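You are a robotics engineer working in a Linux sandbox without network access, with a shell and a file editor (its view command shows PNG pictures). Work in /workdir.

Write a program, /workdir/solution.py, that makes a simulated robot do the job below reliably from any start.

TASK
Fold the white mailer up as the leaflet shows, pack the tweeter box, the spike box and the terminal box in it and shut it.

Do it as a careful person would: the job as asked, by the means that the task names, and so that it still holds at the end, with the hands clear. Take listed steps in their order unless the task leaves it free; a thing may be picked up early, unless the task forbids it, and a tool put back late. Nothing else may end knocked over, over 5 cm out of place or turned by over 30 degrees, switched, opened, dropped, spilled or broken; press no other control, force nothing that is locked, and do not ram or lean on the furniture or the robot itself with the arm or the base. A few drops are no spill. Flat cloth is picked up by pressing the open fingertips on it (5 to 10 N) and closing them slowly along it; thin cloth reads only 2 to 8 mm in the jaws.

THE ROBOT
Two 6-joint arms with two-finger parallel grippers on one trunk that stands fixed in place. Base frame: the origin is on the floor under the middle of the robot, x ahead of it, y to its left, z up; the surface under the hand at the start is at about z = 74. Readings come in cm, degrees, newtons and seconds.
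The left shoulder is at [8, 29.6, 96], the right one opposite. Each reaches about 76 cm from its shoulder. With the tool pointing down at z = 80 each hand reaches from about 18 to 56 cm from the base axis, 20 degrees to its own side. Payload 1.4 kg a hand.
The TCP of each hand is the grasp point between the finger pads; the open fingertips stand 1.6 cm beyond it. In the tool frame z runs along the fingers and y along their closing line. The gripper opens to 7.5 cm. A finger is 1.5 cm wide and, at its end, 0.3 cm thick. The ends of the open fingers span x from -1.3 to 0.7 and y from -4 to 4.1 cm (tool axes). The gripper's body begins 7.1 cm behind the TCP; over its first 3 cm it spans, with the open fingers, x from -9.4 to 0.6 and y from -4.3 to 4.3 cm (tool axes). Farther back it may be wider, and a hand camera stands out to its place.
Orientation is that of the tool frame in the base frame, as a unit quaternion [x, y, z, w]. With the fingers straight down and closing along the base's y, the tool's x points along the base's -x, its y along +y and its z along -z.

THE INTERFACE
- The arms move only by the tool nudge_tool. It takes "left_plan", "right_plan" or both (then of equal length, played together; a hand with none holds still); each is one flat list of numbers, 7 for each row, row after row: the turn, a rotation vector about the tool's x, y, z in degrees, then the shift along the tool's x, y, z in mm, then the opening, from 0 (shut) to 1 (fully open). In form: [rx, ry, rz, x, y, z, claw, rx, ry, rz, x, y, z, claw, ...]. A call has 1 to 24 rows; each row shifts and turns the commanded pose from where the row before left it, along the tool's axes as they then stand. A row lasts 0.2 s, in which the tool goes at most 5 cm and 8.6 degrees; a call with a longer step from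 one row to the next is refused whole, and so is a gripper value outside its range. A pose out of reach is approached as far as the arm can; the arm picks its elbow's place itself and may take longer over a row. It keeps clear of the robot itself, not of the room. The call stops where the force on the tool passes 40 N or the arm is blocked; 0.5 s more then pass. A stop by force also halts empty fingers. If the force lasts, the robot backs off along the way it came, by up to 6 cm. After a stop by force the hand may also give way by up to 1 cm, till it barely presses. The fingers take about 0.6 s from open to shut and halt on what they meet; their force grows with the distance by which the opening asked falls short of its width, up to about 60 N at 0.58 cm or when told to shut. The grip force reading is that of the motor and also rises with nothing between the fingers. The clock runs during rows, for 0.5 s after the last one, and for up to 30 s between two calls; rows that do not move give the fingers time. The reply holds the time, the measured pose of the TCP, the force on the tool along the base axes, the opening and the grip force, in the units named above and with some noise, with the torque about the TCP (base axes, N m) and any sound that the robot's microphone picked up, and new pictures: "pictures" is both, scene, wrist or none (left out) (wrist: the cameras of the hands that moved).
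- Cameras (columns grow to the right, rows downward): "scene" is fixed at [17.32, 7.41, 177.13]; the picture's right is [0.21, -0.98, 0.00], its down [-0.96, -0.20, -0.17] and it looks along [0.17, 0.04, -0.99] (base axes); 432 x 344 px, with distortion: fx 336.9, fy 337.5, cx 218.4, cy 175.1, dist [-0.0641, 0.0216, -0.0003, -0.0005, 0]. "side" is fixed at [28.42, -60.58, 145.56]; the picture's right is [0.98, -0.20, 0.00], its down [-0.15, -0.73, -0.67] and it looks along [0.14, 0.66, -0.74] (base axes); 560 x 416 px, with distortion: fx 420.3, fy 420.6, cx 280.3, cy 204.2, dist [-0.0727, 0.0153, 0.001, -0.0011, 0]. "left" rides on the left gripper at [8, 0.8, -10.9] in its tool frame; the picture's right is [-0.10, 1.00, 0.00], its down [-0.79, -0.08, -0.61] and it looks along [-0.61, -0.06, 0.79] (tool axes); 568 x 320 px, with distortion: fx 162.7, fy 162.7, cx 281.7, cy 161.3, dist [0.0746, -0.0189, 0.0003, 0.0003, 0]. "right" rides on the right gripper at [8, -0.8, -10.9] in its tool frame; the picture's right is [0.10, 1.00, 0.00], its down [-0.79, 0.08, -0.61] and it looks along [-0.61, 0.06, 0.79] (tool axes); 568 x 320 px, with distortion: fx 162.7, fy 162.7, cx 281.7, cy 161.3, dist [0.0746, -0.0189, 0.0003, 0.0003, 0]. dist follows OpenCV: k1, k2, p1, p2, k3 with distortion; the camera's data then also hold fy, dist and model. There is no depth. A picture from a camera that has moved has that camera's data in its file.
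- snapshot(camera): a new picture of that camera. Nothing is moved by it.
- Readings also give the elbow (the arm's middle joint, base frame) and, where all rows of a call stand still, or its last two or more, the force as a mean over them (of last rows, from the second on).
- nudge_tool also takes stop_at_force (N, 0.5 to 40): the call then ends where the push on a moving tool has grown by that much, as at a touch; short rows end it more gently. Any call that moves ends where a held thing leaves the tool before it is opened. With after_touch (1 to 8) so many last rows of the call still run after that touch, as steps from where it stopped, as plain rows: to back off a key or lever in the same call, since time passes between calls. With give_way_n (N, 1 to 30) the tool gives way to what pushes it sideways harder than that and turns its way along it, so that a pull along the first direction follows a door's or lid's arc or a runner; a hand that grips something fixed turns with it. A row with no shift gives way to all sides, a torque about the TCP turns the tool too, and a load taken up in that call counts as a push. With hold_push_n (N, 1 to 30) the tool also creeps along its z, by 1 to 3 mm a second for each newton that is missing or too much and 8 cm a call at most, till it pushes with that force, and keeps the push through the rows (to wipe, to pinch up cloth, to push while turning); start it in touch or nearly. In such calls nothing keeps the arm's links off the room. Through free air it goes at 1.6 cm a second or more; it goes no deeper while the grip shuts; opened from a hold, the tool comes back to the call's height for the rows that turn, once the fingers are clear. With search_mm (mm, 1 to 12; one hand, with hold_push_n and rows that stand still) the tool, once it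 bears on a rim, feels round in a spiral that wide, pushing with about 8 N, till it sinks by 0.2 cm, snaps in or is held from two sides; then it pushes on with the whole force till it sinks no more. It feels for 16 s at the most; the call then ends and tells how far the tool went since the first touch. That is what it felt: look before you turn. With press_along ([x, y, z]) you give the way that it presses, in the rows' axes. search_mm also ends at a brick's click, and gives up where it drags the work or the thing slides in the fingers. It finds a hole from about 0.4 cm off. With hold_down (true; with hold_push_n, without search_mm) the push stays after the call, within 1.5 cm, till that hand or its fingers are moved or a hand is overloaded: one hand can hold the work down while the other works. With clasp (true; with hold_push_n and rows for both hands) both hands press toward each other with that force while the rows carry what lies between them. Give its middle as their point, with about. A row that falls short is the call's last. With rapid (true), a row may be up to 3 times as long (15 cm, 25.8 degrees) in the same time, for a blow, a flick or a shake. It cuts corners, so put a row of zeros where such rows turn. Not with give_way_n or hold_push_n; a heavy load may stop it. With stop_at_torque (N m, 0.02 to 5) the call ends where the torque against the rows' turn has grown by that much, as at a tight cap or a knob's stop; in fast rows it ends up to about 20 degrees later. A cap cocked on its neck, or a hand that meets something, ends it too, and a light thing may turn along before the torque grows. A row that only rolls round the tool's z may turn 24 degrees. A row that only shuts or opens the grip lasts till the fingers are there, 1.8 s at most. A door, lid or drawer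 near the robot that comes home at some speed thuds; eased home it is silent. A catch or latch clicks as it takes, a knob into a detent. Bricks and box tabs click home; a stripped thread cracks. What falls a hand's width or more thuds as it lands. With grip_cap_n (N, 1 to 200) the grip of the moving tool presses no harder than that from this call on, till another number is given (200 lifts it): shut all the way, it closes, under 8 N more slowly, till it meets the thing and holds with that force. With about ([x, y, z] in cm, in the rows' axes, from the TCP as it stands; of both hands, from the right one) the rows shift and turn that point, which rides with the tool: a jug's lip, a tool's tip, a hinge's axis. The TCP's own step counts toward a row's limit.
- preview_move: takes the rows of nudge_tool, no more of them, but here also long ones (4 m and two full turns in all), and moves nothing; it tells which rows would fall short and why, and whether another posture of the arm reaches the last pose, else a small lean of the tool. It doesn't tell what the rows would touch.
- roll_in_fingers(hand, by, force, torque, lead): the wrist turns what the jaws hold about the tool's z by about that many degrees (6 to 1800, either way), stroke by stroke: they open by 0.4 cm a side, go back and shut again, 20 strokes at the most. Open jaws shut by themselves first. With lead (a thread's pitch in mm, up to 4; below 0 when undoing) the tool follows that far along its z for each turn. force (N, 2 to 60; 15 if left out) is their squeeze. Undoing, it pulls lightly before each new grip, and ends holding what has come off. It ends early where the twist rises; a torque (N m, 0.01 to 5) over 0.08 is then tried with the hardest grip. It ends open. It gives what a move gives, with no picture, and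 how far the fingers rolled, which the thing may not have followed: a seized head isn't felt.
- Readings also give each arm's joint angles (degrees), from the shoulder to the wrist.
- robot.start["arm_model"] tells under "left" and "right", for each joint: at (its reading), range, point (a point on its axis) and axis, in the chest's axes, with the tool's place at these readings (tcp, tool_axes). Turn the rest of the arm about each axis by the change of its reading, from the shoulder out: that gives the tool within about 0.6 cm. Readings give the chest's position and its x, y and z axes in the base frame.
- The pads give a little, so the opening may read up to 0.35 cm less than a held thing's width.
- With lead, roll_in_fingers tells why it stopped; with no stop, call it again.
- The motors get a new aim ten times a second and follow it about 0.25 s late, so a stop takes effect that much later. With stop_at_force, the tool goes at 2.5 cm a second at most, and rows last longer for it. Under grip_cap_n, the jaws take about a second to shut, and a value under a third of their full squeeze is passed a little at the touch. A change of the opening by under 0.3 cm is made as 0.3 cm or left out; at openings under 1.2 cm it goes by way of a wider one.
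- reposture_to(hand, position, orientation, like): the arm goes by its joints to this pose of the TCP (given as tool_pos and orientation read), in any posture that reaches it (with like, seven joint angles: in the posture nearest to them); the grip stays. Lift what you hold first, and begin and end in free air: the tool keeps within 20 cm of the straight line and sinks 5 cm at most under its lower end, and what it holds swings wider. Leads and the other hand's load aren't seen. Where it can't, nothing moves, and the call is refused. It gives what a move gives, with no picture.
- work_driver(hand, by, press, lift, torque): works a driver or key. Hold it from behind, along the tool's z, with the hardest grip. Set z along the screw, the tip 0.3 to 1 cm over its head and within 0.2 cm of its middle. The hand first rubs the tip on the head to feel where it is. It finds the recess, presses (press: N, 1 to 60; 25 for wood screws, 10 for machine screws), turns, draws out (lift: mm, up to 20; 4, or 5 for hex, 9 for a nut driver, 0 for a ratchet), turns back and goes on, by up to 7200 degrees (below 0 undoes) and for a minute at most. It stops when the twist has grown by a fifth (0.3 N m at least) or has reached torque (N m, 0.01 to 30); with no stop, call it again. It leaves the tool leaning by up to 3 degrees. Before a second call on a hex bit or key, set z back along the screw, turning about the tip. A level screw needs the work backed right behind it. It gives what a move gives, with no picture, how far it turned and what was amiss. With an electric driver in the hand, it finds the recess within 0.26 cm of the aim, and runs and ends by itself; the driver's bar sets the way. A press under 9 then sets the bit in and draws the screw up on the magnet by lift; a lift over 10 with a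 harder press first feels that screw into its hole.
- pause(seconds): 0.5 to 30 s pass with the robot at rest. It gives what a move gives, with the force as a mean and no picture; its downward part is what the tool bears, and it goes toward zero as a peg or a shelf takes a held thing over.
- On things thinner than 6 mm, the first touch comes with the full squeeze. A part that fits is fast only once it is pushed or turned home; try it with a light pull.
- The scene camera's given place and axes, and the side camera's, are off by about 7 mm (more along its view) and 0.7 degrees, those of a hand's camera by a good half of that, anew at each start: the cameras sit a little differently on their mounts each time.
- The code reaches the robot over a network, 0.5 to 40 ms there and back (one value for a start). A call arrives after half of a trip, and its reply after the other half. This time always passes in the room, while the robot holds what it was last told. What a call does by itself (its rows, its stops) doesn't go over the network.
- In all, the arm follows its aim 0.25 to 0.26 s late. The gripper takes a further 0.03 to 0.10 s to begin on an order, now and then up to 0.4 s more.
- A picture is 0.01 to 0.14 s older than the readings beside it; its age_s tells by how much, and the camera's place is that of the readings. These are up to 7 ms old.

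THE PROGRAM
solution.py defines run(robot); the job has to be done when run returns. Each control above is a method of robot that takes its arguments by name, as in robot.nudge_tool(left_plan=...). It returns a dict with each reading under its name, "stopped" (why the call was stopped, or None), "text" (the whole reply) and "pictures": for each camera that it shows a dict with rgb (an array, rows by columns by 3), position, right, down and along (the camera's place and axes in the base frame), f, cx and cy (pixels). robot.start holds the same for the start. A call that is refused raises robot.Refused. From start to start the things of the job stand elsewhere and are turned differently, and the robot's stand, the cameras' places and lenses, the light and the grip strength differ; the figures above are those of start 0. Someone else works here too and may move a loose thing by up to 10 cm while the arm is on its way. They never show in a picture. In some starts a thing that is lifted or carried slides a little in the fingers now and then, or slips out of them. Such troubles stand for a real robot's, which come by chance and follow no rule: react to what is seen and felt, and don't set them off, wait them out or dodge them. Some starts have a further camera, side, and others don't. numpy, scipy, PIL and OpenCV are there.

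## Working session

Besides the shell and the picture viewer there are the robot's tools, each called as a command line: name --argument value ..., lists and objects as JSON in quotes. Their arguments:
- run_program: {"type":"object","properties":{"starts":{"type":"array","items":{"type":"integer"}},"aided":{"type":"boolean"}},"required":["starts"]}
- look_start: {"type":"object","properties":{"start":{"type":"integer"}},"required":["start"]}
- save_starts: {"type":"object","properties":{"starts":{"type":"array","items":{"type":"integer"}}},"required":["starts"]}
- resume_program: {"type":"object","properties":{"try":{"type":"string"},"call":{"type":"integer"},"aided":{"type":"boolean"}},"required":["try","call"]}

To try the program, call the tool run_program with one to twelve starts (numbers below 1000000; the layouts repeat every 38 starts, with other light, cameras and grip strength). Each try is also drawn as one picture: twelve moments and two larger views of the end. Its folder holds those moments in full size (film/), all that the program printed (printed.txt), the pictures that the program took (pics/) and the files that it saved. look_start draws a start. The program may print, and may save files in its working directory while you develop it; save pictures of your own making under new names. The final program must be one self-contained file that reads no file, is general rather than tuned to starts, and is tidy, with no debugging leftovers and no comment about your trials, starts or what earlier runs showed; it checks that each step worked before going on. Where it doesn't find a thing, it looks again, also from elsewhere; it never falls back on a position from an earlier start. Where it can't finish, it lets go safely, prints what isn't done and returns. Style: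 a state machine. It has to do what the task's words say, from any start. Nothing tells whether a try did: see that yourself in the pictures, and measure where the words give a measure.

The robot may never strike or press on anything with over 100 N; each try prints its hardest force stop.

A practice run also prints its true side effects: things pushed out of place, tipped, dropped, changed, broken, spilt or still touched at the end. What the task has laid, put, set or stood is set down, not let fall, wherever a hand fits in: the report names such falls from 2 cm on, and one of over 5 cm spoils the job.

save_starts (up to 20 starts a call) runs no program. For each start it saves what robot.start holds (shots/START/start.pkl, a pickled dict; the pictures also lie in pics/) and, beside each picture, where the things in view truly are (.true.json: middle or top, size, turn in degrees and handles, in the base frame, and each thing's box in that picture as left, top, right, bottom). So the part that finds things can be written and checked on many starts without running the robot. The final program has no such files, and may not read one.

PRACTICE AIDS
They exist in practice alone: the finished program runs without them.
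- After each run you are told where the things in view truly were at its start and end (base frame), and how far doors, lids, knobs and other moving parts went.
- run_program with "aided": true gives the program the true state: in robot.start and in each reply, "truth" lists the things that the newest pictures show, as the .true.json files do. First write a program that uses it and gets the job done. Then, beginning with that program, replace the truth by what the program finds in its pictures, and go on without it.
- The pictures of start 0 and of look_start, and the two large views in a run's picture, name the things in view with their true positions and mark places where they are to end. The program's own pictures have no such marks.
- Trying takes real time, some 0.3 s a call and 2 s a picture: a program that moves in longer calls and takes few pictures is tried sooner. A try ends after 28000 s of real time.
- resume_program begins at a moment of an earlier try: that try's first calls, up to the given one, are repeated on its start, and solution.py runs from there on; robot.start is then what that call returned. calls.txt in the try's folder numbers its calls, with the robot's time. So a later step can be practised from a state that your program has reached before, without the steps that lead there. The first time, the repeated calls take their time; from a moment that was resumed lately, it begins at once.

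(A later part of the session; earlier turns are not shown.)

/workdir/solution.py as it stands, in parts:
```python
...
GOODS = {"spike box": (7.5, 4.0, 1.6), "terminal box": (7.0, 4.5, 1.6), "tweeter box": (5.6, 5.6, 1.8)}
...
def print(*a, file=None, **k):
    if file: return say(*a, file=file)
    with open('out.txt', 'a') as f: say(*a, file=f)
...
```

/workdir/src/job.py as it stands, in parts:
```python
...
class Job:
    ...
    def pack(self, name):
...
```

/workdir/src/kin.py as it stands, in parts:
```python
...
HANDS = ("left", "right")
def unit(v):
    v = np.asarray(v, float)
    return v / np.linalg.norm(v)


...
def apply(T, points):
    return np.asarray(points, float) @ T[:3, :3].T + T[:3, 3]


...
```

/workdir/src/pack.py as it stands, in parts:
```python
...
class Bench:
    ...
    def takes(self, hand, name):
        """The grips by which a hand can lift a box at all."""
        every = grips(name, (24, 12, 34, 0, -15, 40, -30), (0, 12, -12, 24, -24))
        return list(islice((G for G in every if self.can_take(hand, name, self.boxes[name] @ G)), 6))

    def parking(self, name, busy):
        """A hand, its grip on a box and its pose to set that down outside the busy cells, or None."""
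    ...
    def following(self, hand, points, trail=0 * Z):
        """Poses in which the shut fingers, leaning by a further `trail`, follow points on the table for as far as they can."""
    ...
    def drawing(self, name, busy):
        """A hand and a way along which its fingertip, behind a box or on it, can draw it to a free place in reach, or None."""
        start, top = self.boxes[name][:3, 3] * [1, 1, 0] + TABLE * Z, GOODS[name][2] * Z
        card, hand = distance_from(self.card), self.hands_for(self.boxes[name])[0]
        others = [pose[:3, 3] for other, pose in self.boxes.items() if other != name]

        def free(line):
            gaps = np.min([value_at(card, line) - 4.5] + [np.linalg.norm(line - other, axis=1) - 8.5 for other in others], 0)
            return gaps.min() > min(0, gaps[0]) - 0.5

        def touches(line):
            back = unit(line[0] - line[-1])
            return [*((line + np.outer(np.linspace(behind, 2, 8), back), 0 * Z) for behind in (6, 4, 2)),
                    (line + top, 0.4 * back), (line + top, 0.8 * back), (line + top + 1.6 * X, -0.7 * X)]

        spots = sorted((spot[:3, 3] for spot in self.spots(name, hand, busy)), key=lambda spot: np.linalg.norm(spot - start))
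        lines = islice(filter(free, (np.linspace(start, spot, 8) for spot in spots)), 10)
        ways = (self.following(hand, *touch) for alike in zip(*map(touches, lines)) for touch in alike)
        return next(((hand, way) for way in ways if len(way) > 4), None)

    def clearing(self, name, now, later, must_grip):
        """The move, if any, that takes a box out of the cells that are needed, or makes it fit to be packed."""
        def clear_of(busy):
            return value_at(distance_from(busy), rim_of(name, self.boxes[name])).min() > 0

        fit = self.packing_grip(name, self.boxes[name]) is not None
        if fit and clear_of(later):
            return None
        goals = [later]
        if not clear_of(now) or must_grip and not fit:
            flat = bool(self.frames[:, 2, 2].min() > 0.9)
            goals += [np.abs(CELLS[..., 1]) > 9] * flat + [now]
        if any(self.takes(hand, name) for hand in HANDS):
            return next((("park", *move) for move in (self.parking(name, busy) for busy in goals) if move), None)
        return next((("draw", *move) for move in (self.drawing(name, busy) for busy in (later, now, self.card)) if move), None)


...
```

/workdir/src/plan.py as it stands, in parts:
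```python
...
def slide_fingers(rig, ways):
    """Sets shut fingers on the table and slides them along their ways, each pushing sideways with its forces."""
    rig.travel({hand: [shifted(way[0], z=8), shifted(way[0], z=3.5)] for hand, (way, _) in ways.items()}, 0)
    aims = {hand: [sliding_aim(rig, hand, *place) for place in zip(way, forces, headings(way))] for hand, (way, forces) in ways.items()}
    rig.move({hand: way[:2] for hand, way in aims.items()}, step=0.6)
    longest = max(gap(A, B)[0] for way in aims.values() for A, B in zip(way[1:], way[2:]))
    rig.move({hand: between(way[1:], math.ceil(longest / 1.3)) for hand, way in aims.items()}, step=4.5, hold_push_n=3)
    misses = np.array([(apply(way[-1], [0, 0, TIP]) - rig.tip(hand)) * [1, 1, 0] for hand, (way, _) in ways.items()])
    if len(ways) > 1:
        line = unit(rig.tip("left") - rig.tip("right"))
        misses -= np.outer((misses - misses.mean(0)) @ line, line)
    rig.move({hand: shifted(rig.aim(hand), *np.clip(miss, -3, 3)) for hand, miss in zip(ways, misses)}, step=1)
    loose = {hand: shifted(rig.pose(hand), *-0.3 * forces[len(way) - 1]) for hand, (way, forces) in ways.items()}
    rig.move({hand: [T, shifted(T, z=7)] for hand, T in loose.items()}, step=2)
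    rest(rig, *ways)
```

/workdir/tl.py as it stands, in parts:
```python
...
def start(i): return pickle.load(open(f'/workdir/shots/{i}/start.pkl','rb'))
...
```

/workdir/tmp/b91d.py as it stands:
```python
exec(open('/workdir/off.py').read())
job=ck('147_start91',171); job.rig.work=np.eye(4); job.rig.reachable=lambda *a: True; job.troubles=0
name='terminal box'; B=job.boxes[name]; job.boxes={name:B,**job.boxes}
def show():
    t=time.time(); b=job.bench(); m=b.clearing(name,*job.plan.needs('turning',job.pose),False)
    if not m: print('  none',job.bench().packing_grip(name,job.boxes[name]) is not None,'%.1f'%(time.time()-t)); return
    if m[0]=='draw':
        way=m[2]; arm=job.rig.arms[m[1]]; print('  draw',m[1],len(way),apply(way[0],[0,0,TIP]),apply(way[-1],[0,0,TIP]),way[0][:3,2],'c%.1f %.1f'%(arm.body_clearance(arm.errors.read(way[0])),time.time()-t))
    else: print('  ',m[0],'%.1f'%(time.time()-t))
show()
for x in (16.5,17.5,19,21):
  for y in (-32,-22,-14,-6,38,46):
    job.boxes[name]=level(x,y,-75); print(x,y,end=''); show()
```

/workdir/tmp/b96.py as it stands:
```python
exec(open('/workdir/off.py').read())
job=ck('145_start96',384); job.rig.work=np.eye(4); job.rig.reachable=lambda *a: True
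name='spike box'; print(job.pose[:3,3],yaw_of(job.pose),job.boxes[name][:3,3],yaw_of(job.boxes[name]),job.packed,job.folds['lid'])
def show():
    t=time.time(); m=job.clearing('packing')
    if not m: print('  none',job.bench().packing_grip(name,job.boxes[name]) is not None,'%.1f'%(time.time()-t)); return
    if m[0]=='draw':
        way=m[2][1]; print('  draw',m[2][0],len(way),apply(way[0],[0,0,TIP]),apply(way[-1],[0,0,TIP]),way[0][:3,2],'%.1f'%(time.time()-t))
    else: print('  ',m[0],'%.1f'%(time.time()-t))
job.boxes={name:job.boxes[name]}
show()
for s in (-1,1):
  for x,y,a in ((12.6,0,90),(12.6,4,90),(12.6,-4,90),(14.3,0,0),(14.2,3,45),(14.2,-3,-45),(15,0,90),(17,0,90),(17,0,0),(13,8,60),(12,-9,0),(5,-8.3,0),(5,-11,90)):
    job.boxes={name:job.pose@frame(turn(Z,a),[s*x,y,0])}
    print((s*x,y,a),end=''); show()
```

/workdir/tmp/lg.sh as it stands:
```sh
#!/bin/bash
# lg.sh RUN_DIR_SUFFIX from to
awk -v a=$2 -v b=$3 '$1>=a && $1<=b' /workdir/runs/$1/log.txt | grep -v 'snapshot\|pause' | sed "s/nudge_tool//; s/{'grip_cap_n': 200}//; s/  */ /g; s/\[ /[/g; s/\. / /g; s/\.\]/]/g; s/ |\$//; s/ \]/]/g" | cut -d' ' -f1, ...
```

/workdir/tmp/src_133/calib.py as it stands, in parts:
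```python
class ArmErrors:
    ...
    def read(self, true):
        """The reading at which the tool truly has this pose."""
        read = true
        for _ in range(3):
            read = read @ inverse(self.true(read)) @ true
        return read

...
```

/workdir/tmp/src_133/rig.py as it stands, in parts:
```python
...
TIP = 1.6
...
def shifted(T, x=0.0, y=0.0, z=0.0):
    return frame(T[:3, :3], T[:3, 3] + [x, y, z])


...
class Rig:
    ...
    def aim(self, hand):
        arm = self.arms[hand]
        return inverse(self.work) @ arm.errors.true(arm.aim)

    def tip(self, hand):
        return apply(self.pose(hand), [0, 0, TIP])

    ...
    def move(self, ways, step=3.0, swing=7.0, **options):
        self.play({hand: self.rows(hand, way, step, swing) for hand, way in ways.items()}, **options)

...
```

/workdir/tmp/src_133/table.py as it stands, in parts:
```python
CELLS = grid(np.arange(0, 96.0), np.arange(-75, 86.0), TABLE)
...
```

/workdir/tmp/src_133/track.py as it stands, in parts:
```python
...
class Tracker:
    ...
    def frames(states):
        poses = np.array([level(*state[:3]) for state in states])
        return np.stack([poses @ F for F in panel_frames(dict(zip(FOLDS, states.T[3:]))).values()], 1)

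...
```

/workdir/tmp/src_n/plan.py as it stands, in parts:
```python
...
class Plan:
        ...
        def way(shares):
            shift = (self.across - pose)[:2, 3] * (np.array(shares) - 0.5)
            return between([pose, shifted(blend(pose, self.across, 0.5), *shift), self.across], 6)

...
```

```bash
cd /workdir; python3 - <<'E'
p='src/pack.py'; s=open(p).read()
s=s.replace("(line + top + 1.6 * X, -0.7 * X)]","(line + top + (GOODS[name][1] / 2 - 0.4) * X, -0.7 * X)]")
s=s.replace('''        goals = [later]
        if not clear_of(now) or must_grip and not fit:
            flat = bool(self.frames[:, 2, 2].min() > 0.9)
            goals += [np.abs(CELLS[..., 1]) > 9] * flat + [now]
        if any(self.takes(hand, name) for hand in HANDS):
            return next((("park", *move) for move in (self.parking(name, busy) for busy in goals) if move), None)
''','''        urgent, flat = not clear_of(now) or must_grip and not fit, self.frames[:, 2, 2].min() > 0.9
        if any(self.takes(hand, name) for hand in HANDS):
            goals = [later] if not urgent else [later, np.abs(CELLS[..., 1]) > 9, now] if flat else [later, now]
            parked = next((("park", *move) for move in (self.parking(name, busy) for busy in goals) if move), None)
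            if parked or not urgent:
                return parked
''')
open(p,'w').write(s)
E
python3 tmp/b91d.py | cut -c1-110; python3 tmp/b96.py | cut -c1-60 | grep -c draw;  ./dev.sh "RESUME=('147_start91',171); STOP_AT=('turn_blank',); PREPARE=lambda job: setattr(job,'troubles',0)"
```

```text
  draw right 5 [17.95 -5.37 75.84] [ 30.26 -17.51  75.91] [-0.6  -0.06 -0.8 ] c1.6 1.4
16.5 -32  none False 1.0
16.5 -22  draw right 8 [ 18.16 -22.74  75.99] [ 25.61 -12.79  75.83] [-0.74 -0.16 -0.65] c2.0 2.6
16.5 -14  draw right 5 [ 18.12 -14.03  75.79] [ 30.22 -20.94  75.95] [-0.62 -0.08 -0.78] c1.8 2.0
16.5 -6  draw right 5 [17.98 -5.49 75.84] [ 30.27 -17.56  75.91] [-0.6  -0.06 -0.8 ] c1.7 1.4
16.5 38  none False 0.2
16.5 46  none False 2.4
17.5 -32  none False 1.1
17.5 -22  draw right 8 [ 17.47 -22.69  76.1 ] [ 27.77 -17.69  76.05] [-0.71 -0.39 -0.59] c1.4 2.4
17.5 -14  draw right 6 [ 18.74 -13.61  76.04] [ 33.62 -21.14  75.88] [-0.62 -0.08 -0.78] c2.4 2.2
17.5 -6  draw right 6 [18.68 -5.77 76.08] [ 33.58 -18.89  75.9 ] [-0.6  -0.06 -0.8 ] c2.3 1.3
17.5 38  draw left 8 [18.9  38.63 75.96] [23.18 63.23 76.08] [-0.72 -0.13 -0.68] c2.1 0.3
17.5 46  draw left 8 [18.75 45.66 76.1 ] [23.18 53.21 76.09] [-0.62 -0.08 -0.78] c1.8 1.1
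19 -32  draw right 8 [ 18.41 -32.24  76.17] [ 29.55 -18.62  75.97] [-0.63 -0.21 -0.75] c2.2 0.9
19 -22  none False 0.9
19 -14   park 1.1
19 -6  draw right 8 [18.48 -5.39 75.89] [ 36.65 -23.29  75.92] [-0.3   0.19 -0.93] c1.8 2.7
19 38  draw left 8 [20.24 38.1  76.19] [23.17 57.13 76.1 ] [-0.7  -0.1  -0.71] c3.4 0.5
19 46   park 0.7
21 -32  none False 1.5
21 -22   park 0.8
21 -14   park 0.7
21 -6   park 0.8
21 38  draw left 8 [18.8  31.71 74.35] [25.25 53.25 74.07] [-0.46 -0.08 -0.88] c1.8 0.4
21 46   park 1.0
12
```

resume_program --try "147_start91" --call 171 --aided true

```text
start 91: the program ran to its end; ended at 385 s after 372 calls; force stops 0; side effects: none; picture: runs/149_start91/film.png
truly, at the start (base frame, cm): white mailer middle [33.0, 17.2, 74.1], turned -148.0 degrees; tweeter box middle [21.7, 39.7, 74.9], turned 135.0 degrees; white mailer inside top [33.3, 16.9, 74.3], turned -148.0 degrees; spike box middle [30.0, -25.3, 74.8], turned -4.0 degrees; terminal box middle [23.0, -12.7, 74.8], turned -76.0 degrees; white mailer front wall middle [28.0, 25.3, 74.1], turned to 0.0 degrees (shut 90.0, open 0.0); white mailer right lid wing middle [32.9, -5.1, 74.1], turned to 0.0 degrees (shut 90.0, open 0.0); white mailer right back ear middle [27.2, 2.6, 74.1], turned to 0.0 degrees (shut 90.0, open 0.0); white mailer left front ear middle [38.8, 31.9, 74.1], turned to -0.0 degrees (shut 90.0, open 0.0); white mailer left outer wall middle [44.9, 24.6, 74.1], turned to -0.0 degrees (shut 90.0, open 0.0); white mailer right wall top middle [17.7, 7.8, 74.1], turned to 0.0 degrees (shut 90.0, open 0.0); white mailer right outer wall middle [21.1, 9.9, 74.1], turned to -0.0 degrees (shut 90.0, open 0.0); white mailer right front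 ear middle [17.3, 18.6, 74.1], turned to -0.0 degrees (shut 90.0, open 0.0); white mailer right inner wall middle [14.4, 5.7, 74.1], turned to 0.0 degrees (shut 90.0, open 0.0); white mailer back wall middle [38.1, 9.1, 74.1], turned to -0.0 degrees (shut 90.0, open 0.0); white mailer left wall top middle [48.3, 26.7, 74.1], turned to 0.0 degrees (shut 90.0, open 0.0)
truly, at the end (base frame, cm): white mailer middle [33.0, 17.2, 74.1], turned -148.0 degrees; tweeter box middle [29.9, 45.3, 74.9], turned -148.0 degrees; white mailer inside top [33.3, 16.9, 74.3], turned -148.0 degrees; spike box middle [30.4, -31.2, 74.8], turned -2.0 degrees; terminal box middle [28.1, -18.0, 76.2], turned -90.0 degrees; white mailer left front ear middle [38.8, 31.9, 74.1], turned to -0.0 degrees (shut 90.0, open 0.0); white mailer front wall middle [28.0, 25.3, 74.1], turned to 0.0 degrees (shut 90.0, open 0.0); white mailer left outer wall middle [44.9, 24.6, 74.1], turned to -0.0 degrees (shut 90.0, open 0.0); white mailer left wall top middle [48.3, 26.7, 74.1], turned to 0.0 degrees (shut 90.0, open 0.0); red plug middle [38.8, -45.6, 74.7], turned -90.0 degrees; white mailer left inner wall middle [51.7, 28.8, 74.1], turned to 0.0 degrees (shut 90.0, open 0.0); white mailer left back ear middle [48.7, 15.9, 74.1], turned to 0.0 degrees (shut 90.0, open 0.0); white mailer back wall middle [38.1, 9.1, 74.1], turned to -0.0 degrees (shut 90.0, open 0.0); red lead middle [26.4, -48.0, 74.3]; white mailer right front ear middle [17.3, 18.6, 74.1], turned to -0.0 degrees (shut 90.0, open 0.0); red plug middle [38.8, -50.4, 74.7], turned -90.0 degrees
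truly, parts that move: white mailer front wall turns from 90 (shut) to 0 (open) degrees: 0 at the start, 0 to 0 on the way, 0 at the end; white mailer right lid wing turns from 90 (shut) to 0 (open) degrees: 0 at the start, 0 to 0 on the way, 0 at the end; white mailer right back ear turns from 90 (shut) to 0 (open) degrees: 0 at the start, 0 to 0 on the way, 0 at the end; white mailer left front ear turns from 90 (shut) to 0 (open) degrees: -0 at the start, -0 to -0 on the way, -0 at the end; white mailer left outer wall turns from 90 (shut) to 0 (open) degrees: -0 at the start, -0 to -0 on the way, -0 at the end; white mailer right wall top turns from 90 (shut) to 0 (open) degrees: 0 at the start, 0 to 0 on the way, 0 at the end; white mailer right outer wall turns from 90 (shut) to 0 (open) degrees: -0 at the start, -0 to -0 on the way, -0 at the end; white mailer right front ear turns from 90 (shut) to 0 (open) degrees: -0 at the start, -0 to -0 on the way, -0 at the end
GIVE UP stop
```

```bash
cd /workdir; cut -c1-170 runs/149_start91/out.txt; tmp/lg.sh 149_start91 171 300 | cut -c1-130 | head -40; ls runs/149_start91/film
```

```text
#172 draw terminal 
  >>173 right out of reach, : row 20 (row 20: the arm would meet the robot's body; short by 3.4 cm and 2.0 degrees)
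    te MISSEEN None true (30.3 -18.4 -100)
#186 seek terminal 
    te MISSEEN (31.7 -18.5 82) true (30.3 -18.4 -100)
#215 park tweeter left (30.0 45.0 32)
    te MISSEEN (31.7 -18.5 82) true (30.3 -18.4 -100)
#257 park terminal right (60.0 -29.0 1)
park: the terminal box has moved
    te MISSEEN (28.3 -17.9 87) true (30.3 -18.4 -100)
#315 park terminal right (60.0 -29.0 1)
park: the terminal box is not in the fingers
#377 park terminal right (60.0 -29.0 1)
park: the terminal box is not in the fingers
#437 park terminal right (60.0 -29.0 1)
park: the terminal box is not in the fingers
#502 park terminal right (60.0 -29.0 -179)
park: the terminal box has moved
    te MISSEEN (26.9 -12.9 -90) true (28.2 -18.1 -90)
#543 turn_blank  
GIVE UP stop
t=385 real 349
173 r [18.6 -5.8 83.2] z [-36 -3] aim [18 -5.4 79.3] F [-0 -0 1] g 0.0 | 
174 r [17.8 -5.2 79] z [-37 -4] aim [18 -5.4 79.3] F [0 -0 0] g 0.0 | 
175 reposture_to {'hand': 'right', 'position': [18.753030417316815, -5.85158711446017, 81.0049475297219], 'like': [53.3, 43.9, 0.0
176 r [21.2 -8.3 75.6] z [-37 -4] aim [22.6 -8.3 74.2] F [-2 0 6] g 0.0 | 
177 {'hold_push_n': 3} r [29.5 -17.7 75.7] z [-39 -2] aim [32.1 -17.8 74] F [-2 2 5] g 0.0 | 
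178 r [31.8 -17.8 74.5] z [-36 -2] aim [32.8 -17.6 74] F [-1 -1 1] g 0.0 | 
179 r [31.4 -18 80.9] z [-33 -1] aim [31.8 -17.8 81.5] F [0 -0 -2] g 0.0 | 
180 r [35.1 -29 93.9] z [10 -0] aim [35.3 -29 93.4] F [1 0 0] g 0.0 | 
181 reposture_to {'hand': 'right', 'position': [35.00998353302681, -29.413407528855657, 95.01057454960657], 'like': [1.7, 6.0, 0.0
187 l [-9.7 -26.9 25.3] z [-15 -1] aim [-9.7 -26.9 25.5] F [-1 -1 0] g 0.0 | r [37.8 50.2 25.2] z [-5 14] aim [37.7 50.1 25.5] F [
193 l [-7.7 -8.7 19.3] z [-8 6] aim [-8 -8.9 19.4] F [-0 -0 0] g 0.0 | r [22.4 40.3 19.5] z [-8 5] aim [22.4 40.5 19.4] F [-0 0 -1
199 r [22.1 40.5 19.4] z [-8 5] aim [22.2 40.6 19.4] F [1 -1 -1] g 7.5 | 
201 l [-7.6 -8.6 19.2] z [-8 5] aim [-8 -8.9 19.4] F [-0 -0 1] g 7.5 | 
216 l [23.5 40.4 79.8] z [-21 21] aim [23.5 40.4 79.8] F [0 2 0] g 7.5 | 
221 l [21.5 39.5 75.4] z [-21 21] aim [21.7 39.4 75.4] F [1 1 1] g 7.5 | 
222 l [21.9 39.3 74.8] z [-21 21] aim [22 39.4 74.8] F [-1 1 2] g 7.5 | 
223 l [21.6 39.4 74.8] z [-21 21] aim [21.8 39.5 74.9] F [1 0 -1] g 7.5 | 
224 {'grip_cap_n': 25} l [21.6 39.5 74.8] z [-21 21] aim [21.8 39.5 74.9] F [1 -0 0] g 5.6 | 
225 l [22.1 39.5 78.1] z [-21 21] aim [21.8 39.5 78.4] F [0 -1 -2] g 5.6 | 
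226 l [30.1 45.1 77.5] z [-25 -15] aim [30 45 77.8] F [-2 -1 -1] g 5.5 | 
227 l [30.1 45.1 75.4] z [-25 -15] aim [30 45 75.6] F [-0 -0 -0] g 5.5 | 
228 l [30.1 45 75] z [-25 -15] aim [29.9 44.9 75.2] F [-0 -1 0] g 5.5 | 
229 l [30.1 45 75] z [-25 -15] aim [29.9 44.9 75.2] F [-0 0 0] g 7.5 | 
230 l [30.1 44.9 80.7] z [-25 -15] aim [30.1 45 81] F [-1 1 -1] g 7.5 | 
231 l [35.4 28.9 93.4] z [10 -0] aim [35.3 29 93.4] F [1 0 1] g 0.0 | 
238 l [-7.9 -8.7 19.4] z [-8 6] aim [-8 -8.9 19.4] F [-1 0 -0] g 7.5 | 
258 r [31.8 -18.3 79.6] z [4 24] aim [31.8 -18.5 79.6] F [-1 -0 1] g 7.5 | 
263 l [34 28.8 100.4] z [10 -1] aim [34.1 28.9 100.3] F [-0 1 -1] g 7.5 | 
264 r [31.2 -21.2 93.5] z [3 24] aim [31.3 -21.2 93.5] F [-0 1 -2] g 7.5 | 
265 l [35.3 29 93.5] z [10 -0] aim [35.3 29 93.4] F [0 -1 1] g 0.0 | r [35.3 -29 93.3] z [10 -0] aim [35.3 -29 93.4] F [-1 1 -0] g
271 r [22.3 40.6 19.3] z [-8 5] aim [22.4 40.5 19.4] F [1 0 -1] g 7.5 | 
297 l [-8.1 -9 19.2] z [-8 5] aim [-8 -8.9 19.4] F [1 -0 -0] g 7.5 | 
00_134s.png
01_151s.png
02_166s.png
03_189s.png
04_203s.png
05_229s.png
06_241s.png
07_265s.png
08_297s.png
09_338s.png
10_361s.png
11_385s.png
```

```bash
cd /workdir; python3 - <<'E'
p='src/pack.py'; s=open(p).read()
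s=s.replace('''                    (line + top, 0.4 * back), (line + top, 0.8 * back), (line + top + (GOODS[name][1] / 2 - 0.4) * X, -0.7 * X)]
''','''                    (line + top, 0.4 * back), (line + top, 0.8 * back)]
''')
s=s.replace('''        ways = (self.following(hand, *touch) for alike in zip(*map(touches, lines)) for touch in alike)
''','''        from_the_robot = start + top + np.outer(np.linspace(0, 4.5, 5) + GOODS[name][1] / 2 - 0.5, X), -0.7 * X
        ways = (self.following(hand, *touch) for alike in (*zip(*map(touches, lines)), [from_the_robot] * bool(start[0] < 24)) for touch in alike)
''')
open(p,'w').write(s)
p='src/plan.py'; s=open(p).read()
old=s[s.index("    misses = np.array("):s.index("    loose = {hand")]
new='''    if len(ways) > 1:
        misses = np.array([(apply(way[-1], [0, 0, TIP]) - rig.tip(hand)) * [1, 1, 0] for hand, (way, _) in ways.items()])
        line = unit(rig.tip("left") - rig.tip("right"))
        misses -= np.outer((misses - misses.mean(0)) @ line, line)
        rig.move({hand: shifted(rig.aim(hand), *np.clip(miss, -3, 3)) for hand, miss in zip(ways, misses)}, step=1)
'''
s=s.replace(old,new); open(p,'w').write(s)
E
./dev.sh "RESUME=('147_start91',171); STOP_AT=('turn_blank',); PREPARE=lambda job: setattr(job,'troubles',0)"
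```

```text
(no output)
```

resume_program --try "147_start91" --call 171 --aided true

```text
start 91: the program ran to its end; ended at 265 s after 154 calls; force stops 0; side effects: none; picture: runs/150_start91/film.png
truly, at the start (base frame, cm): white mailer middle [33.0, 17.2, 74.1], turned -148.0 degrees; tweeter box middle [21.7, 39.7, 74.9], turned 135.0 degrees; white mailer inside top [33.3, 16.9, 74.3], turned -148.0 degrees; spike box middle [30.0, -25.3, 74.8], turned -4.0 degrees; terminal box middle [23.0, -12.7, 74.8], turned -76.0 degrees; white mailer front wall middle [28.0, 25.3, 74.1], turned to 0.0 degrees (shut 90.0, open 0.0); white mailer right lid wing middle [32.9, -5.1, 74.1], turned to 0.0 degrees (shut 90.0, open 0.0); white mailer right back ear middle [27.2, 2.6, 74.1], turned to 0.0 degrees (shut 90.0, open 0.0); white mailer left front ear middle [38.8, 31.9, 74.1], turned to -0.0 degrees (shut 90.0, open 0.0); white mailer left outer wall middle [44.9, 24.6, 74.1], turned to -0.0 degrees (shut 90.0, open 0.0); white mailer right wall top middle [17.7, 7.8, 74.1], turned to 0.0 degrees (shut 90.0, open 0.0); white mailer right outer wall middle [21.1, 9.9, 74.1], turned to -0.0 degrees (shut 90.0, open 0.0); white mailer right front ear middle [17.3, 18.6, 74.1], turned to -0.0 degrees (shut 90.0, open 0.0); white mailer right inner wall middle [14.4, 5.7, 74.1], turned to 0.0 degrees (shut 90.0, open 0.0); white mailer back wall middle [38.1, 9.1, 74.1], turned to -0.0 degrees (shut 90.0, open 0.0); white mailer left wall top middle [48.3, 26.7, 74.1], turned to 0.0 degrees (shut 90.0, open 0.0)
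truly, at the end (base frame, cm): white mailer middle [33.0, 17.2, 74.2], turned -148.0 degrees; tweeter box middle [29.7, 45.2, 74.9], turned 122.0 degrees; white mailer inside top [33.3, 16.9, 74.3], turned -148.0 degrees; spike box middle [30.4, -31.2, 74.8], turned -2.0 degrees; terminal box middle [60.3, -29.2, 74.8], turned 1.0 degrees; white mailer left front ear middle [38.8, 31.9, 74.2], turned to 0.0 degrees (shut 90.0, open 0.0); white mailer front wall middle [28.0, 25.3, 74.2], turned to 0.0 degrees (shut 90.0, open 0.0); white mailer left outer wall middle [44.9, 24.6, 74.2], turned to -0.0 degrees (shut 90.0, open 0.0); white mailer left wall top middle [48.3, 26.7, 74.2], turned to -0.0 degrees (shut 90.0, open 0.0); red plug middle [38.8, -45.6, 74.7], turned -90.0 degrees; white mailer left inner wall middle [51.7, 28.8, 74.2], turned to -0.0 degrees (shut 90.0, open 0.0); white mailer left back ear middle [48.7, 15.9, 74.2], turned to -0.0 degrees (shut 90.0, open 0.0); white mailer back wall middle [38.1, 9.1, 74.2], turned to -0.0 degrees (shut 90.0, open 0.0); red lead middle [26.4, -48.0, 74.3]; white mailer right front ear middle [17.3, 18.6, 74.2], turned to -0.0 degrees (shut 90.0, open 0.0); red plug middle [38.8, -50.4, 74.7], turned -90.0 degrees
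truly, parts that move: white mailer front wall turns from 90 (shut) to 0 (open) degrees: 0 at the start, 0 to 0 on the way, 0 at the end; white mailer right lid wing turns from 90 (shut) to 0 (open) degrees: 0 at the start, 0 to 0 on the way, 0 at the end; white mailer right back ear turns from 90 (shut) to 0 (open) degrees: 0 at the start, 0 to 0 on the way, -0 at the end; white mailer left front ear turns from 90 (shut) to 0 (open) degrees: -0 at the start, -0 to -0 on the way, 0 at the end; white mailer left outer wall turns from 90 (shut) to 0 (open) degrees: -0 at the start, -0 to -0 on the way, -0 at the end; white mailer right wall top turns from 90 (shut) to 0 (open) degrees: 0 at the start, 0 to 0 on the way, -0 at the end; white mailer right outer wall turns from 90 (shut) to 0 (open) degrees: -0 at the start, -0 to -0 on the way, -0 at the end; white mailer right front ear turns from 90 (shut) to 0 (open) degrees: -0 at the start, -0 to -0 on the way, -0 at the end
GIVE UP stop
```

```bash
cd /workdir; cut -c1-170 runs/150_start91/out.txt; tmp/lg.sh 150_start91 171 200 | cut -c1-130 | head -12
```

```text
#172 draw terminal 
  >>173 right out of reach, : row 20 (row 20: the arm would meet the robot's body; short by 2.8 cm and 3.0 degrees)
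    te now (20.4 -6.1 -80)
#202 park tweeter left (30.0 45.0 32)
#259 park terminal right (26.0 -2.0 54)
    te now (25.6 -3.3 74)
#301 park terminal right (60.0 -29.0 1)
#325 turn_blank  
GIVE UP stop
t=264 real 194
173 r [18.8 -5.8 83.3] z [-35 -2] aim [17.9 -5.4 79.3] F [0 0 1] g 0.0 | 
174 r [17.7 -5.3 78.9] z [-37 -4] aim [17.9 -5.4 79.3] F [0 -1 0] g 0.0 | 
175 reposture_to {'hand': 'right', 'position': [18.652489031394474, -5.854612320522614, 81.00591063477152], 'like': [53.3, 43.8, 0
176 r [19.1 -5.4 75.6] z [-36 -4] aim [20.9 -4.6 74.1] F [-2 -1 5] g 0.0 | 
177 {'hold_push_n': 3} r [22.3 -5.4 75.6] z [-37 -3] aim [24.4 -4.6 73.9] F [-2 -0 6] g 0.0 | 
178 r [22 -5.5 82.3] z [-37 -3] aim [22.3 -5.4 82.6] F [0 -0 -0] g 0.0 | 
179 r [35.5 -28.9 93.9] z [11 1] aim [35.3 -29 93.4] F [2 -0 1] g 0.0 | 
180 reposture_to {'hand': 'right', 'position': [35.00998353302681, -29.413407528855657, 95.01057454960657], 'like': [1.5, 6.5, 0.0
186 r [22.4 40.7 19.5] z [-9 5] aim [22.3 40.6 19.4] F [-1 0 1] g 7.5 | 
188 l [-7.8 -9 19.1] z [-8 5] aim [-7.9 -8.9 19.4] F [-0 -0 0] g 7.5 | 
```

```bash
cd /workdir; cat mk.sh; ./mk.sh src/{kin,calib,mailer,view,outline,track,rig,eyes,table,goods,fold,lid,plan,pack,job}.py; wc solution.py; head -30 solution.py; python3 - <<'E'
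import ast,re,collections
s=open('/workdir/solution.py').read(); t=ast.parse(s)
words=collections.Counter(re.findall(r'[A-Za-z_]\w*',s))
for n in ast.walk(t):
    if isinstance(n,(ast.FunctionDef,ast.ClassDef)):
        if words[n.name]<2 and not n.name.startswith('__'): print('unused',n.name)
    if isinstance(n,ast.FunctionDef):
        used={x.id for x in ast.walk(n) if isinstance(x,ast.Name) and isinstance(x.ctx,ast.Load)}
        for a in n.args.args:
            if a.arg not in used and a.arg!='self': print('arg',n.name,a.arg)
        for x in ast.walk(n):
            if isinstance(x,ast.Name) and isinstance(x.ctx,ast.Store) and x.id not in used and x.id!='_': print('local',n.name,x.id)
    if isinstance(n,ast.Attribute) and isinstance(n.ctx,ast.Store) and words[n.attr]<2: print('attr',n.attr)
for n in t.body:
    if isinstance(n,ast.Assign):
        for x in ast.walk(n.targets[0]):
            if isinstance(x,ast.Name) and words[x.id]<2: print('const',x.id)
    if isinstance(n,(ast.Import,ast.ImportFrom)):
        for a in n.names:
            if words[a.asname or a.name]<2: print('import',a.name)
print([ (i+1,len(l)) for i,l in enumerate(s.split('\n')) if len(l)>140])
print(re.findall(r'#.*',s))
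E
```

```text
#!/bin/bash
cd /workdir; cat "$@" > solution.py; python3 -m py_compile solution.py
  2385  14909 117845 solution.py
import math
import re
from collections import Counter
from contextlib import contextmanager, suppress
from itertools import islice, takewhile
import numpy as np
import cv2
from scipy.optimize import least_squares
from scipy.spatial.transform import Rotation as Rot

X, Y, Z = np.eye(3)
HANDS = ("left", "right")


def unit(v):
    v = np.asarray(v, float)
    return v / np.linalg.norm(v)


def turn(axis, degrees):
    """Rotation matrix about an axis."""
    return cv2.Rodrigues(unit(axis) * math.radians(degrees))[0]


def rotvec(R):
    return Rot.from_matrix(R).as_rotvec()


def frame(R=None, p=None):
    T = np.eye(4)
const CORNERS
[(764, 142), (1091, 142), (1818, 141), (1887, 151), (1956, 146)]
["# Corners of the blank: the fingertip's seat, its way in, and for how many poses it may stay (it binds in the narrow slot).", '# What is known of the table', '# The states']
```

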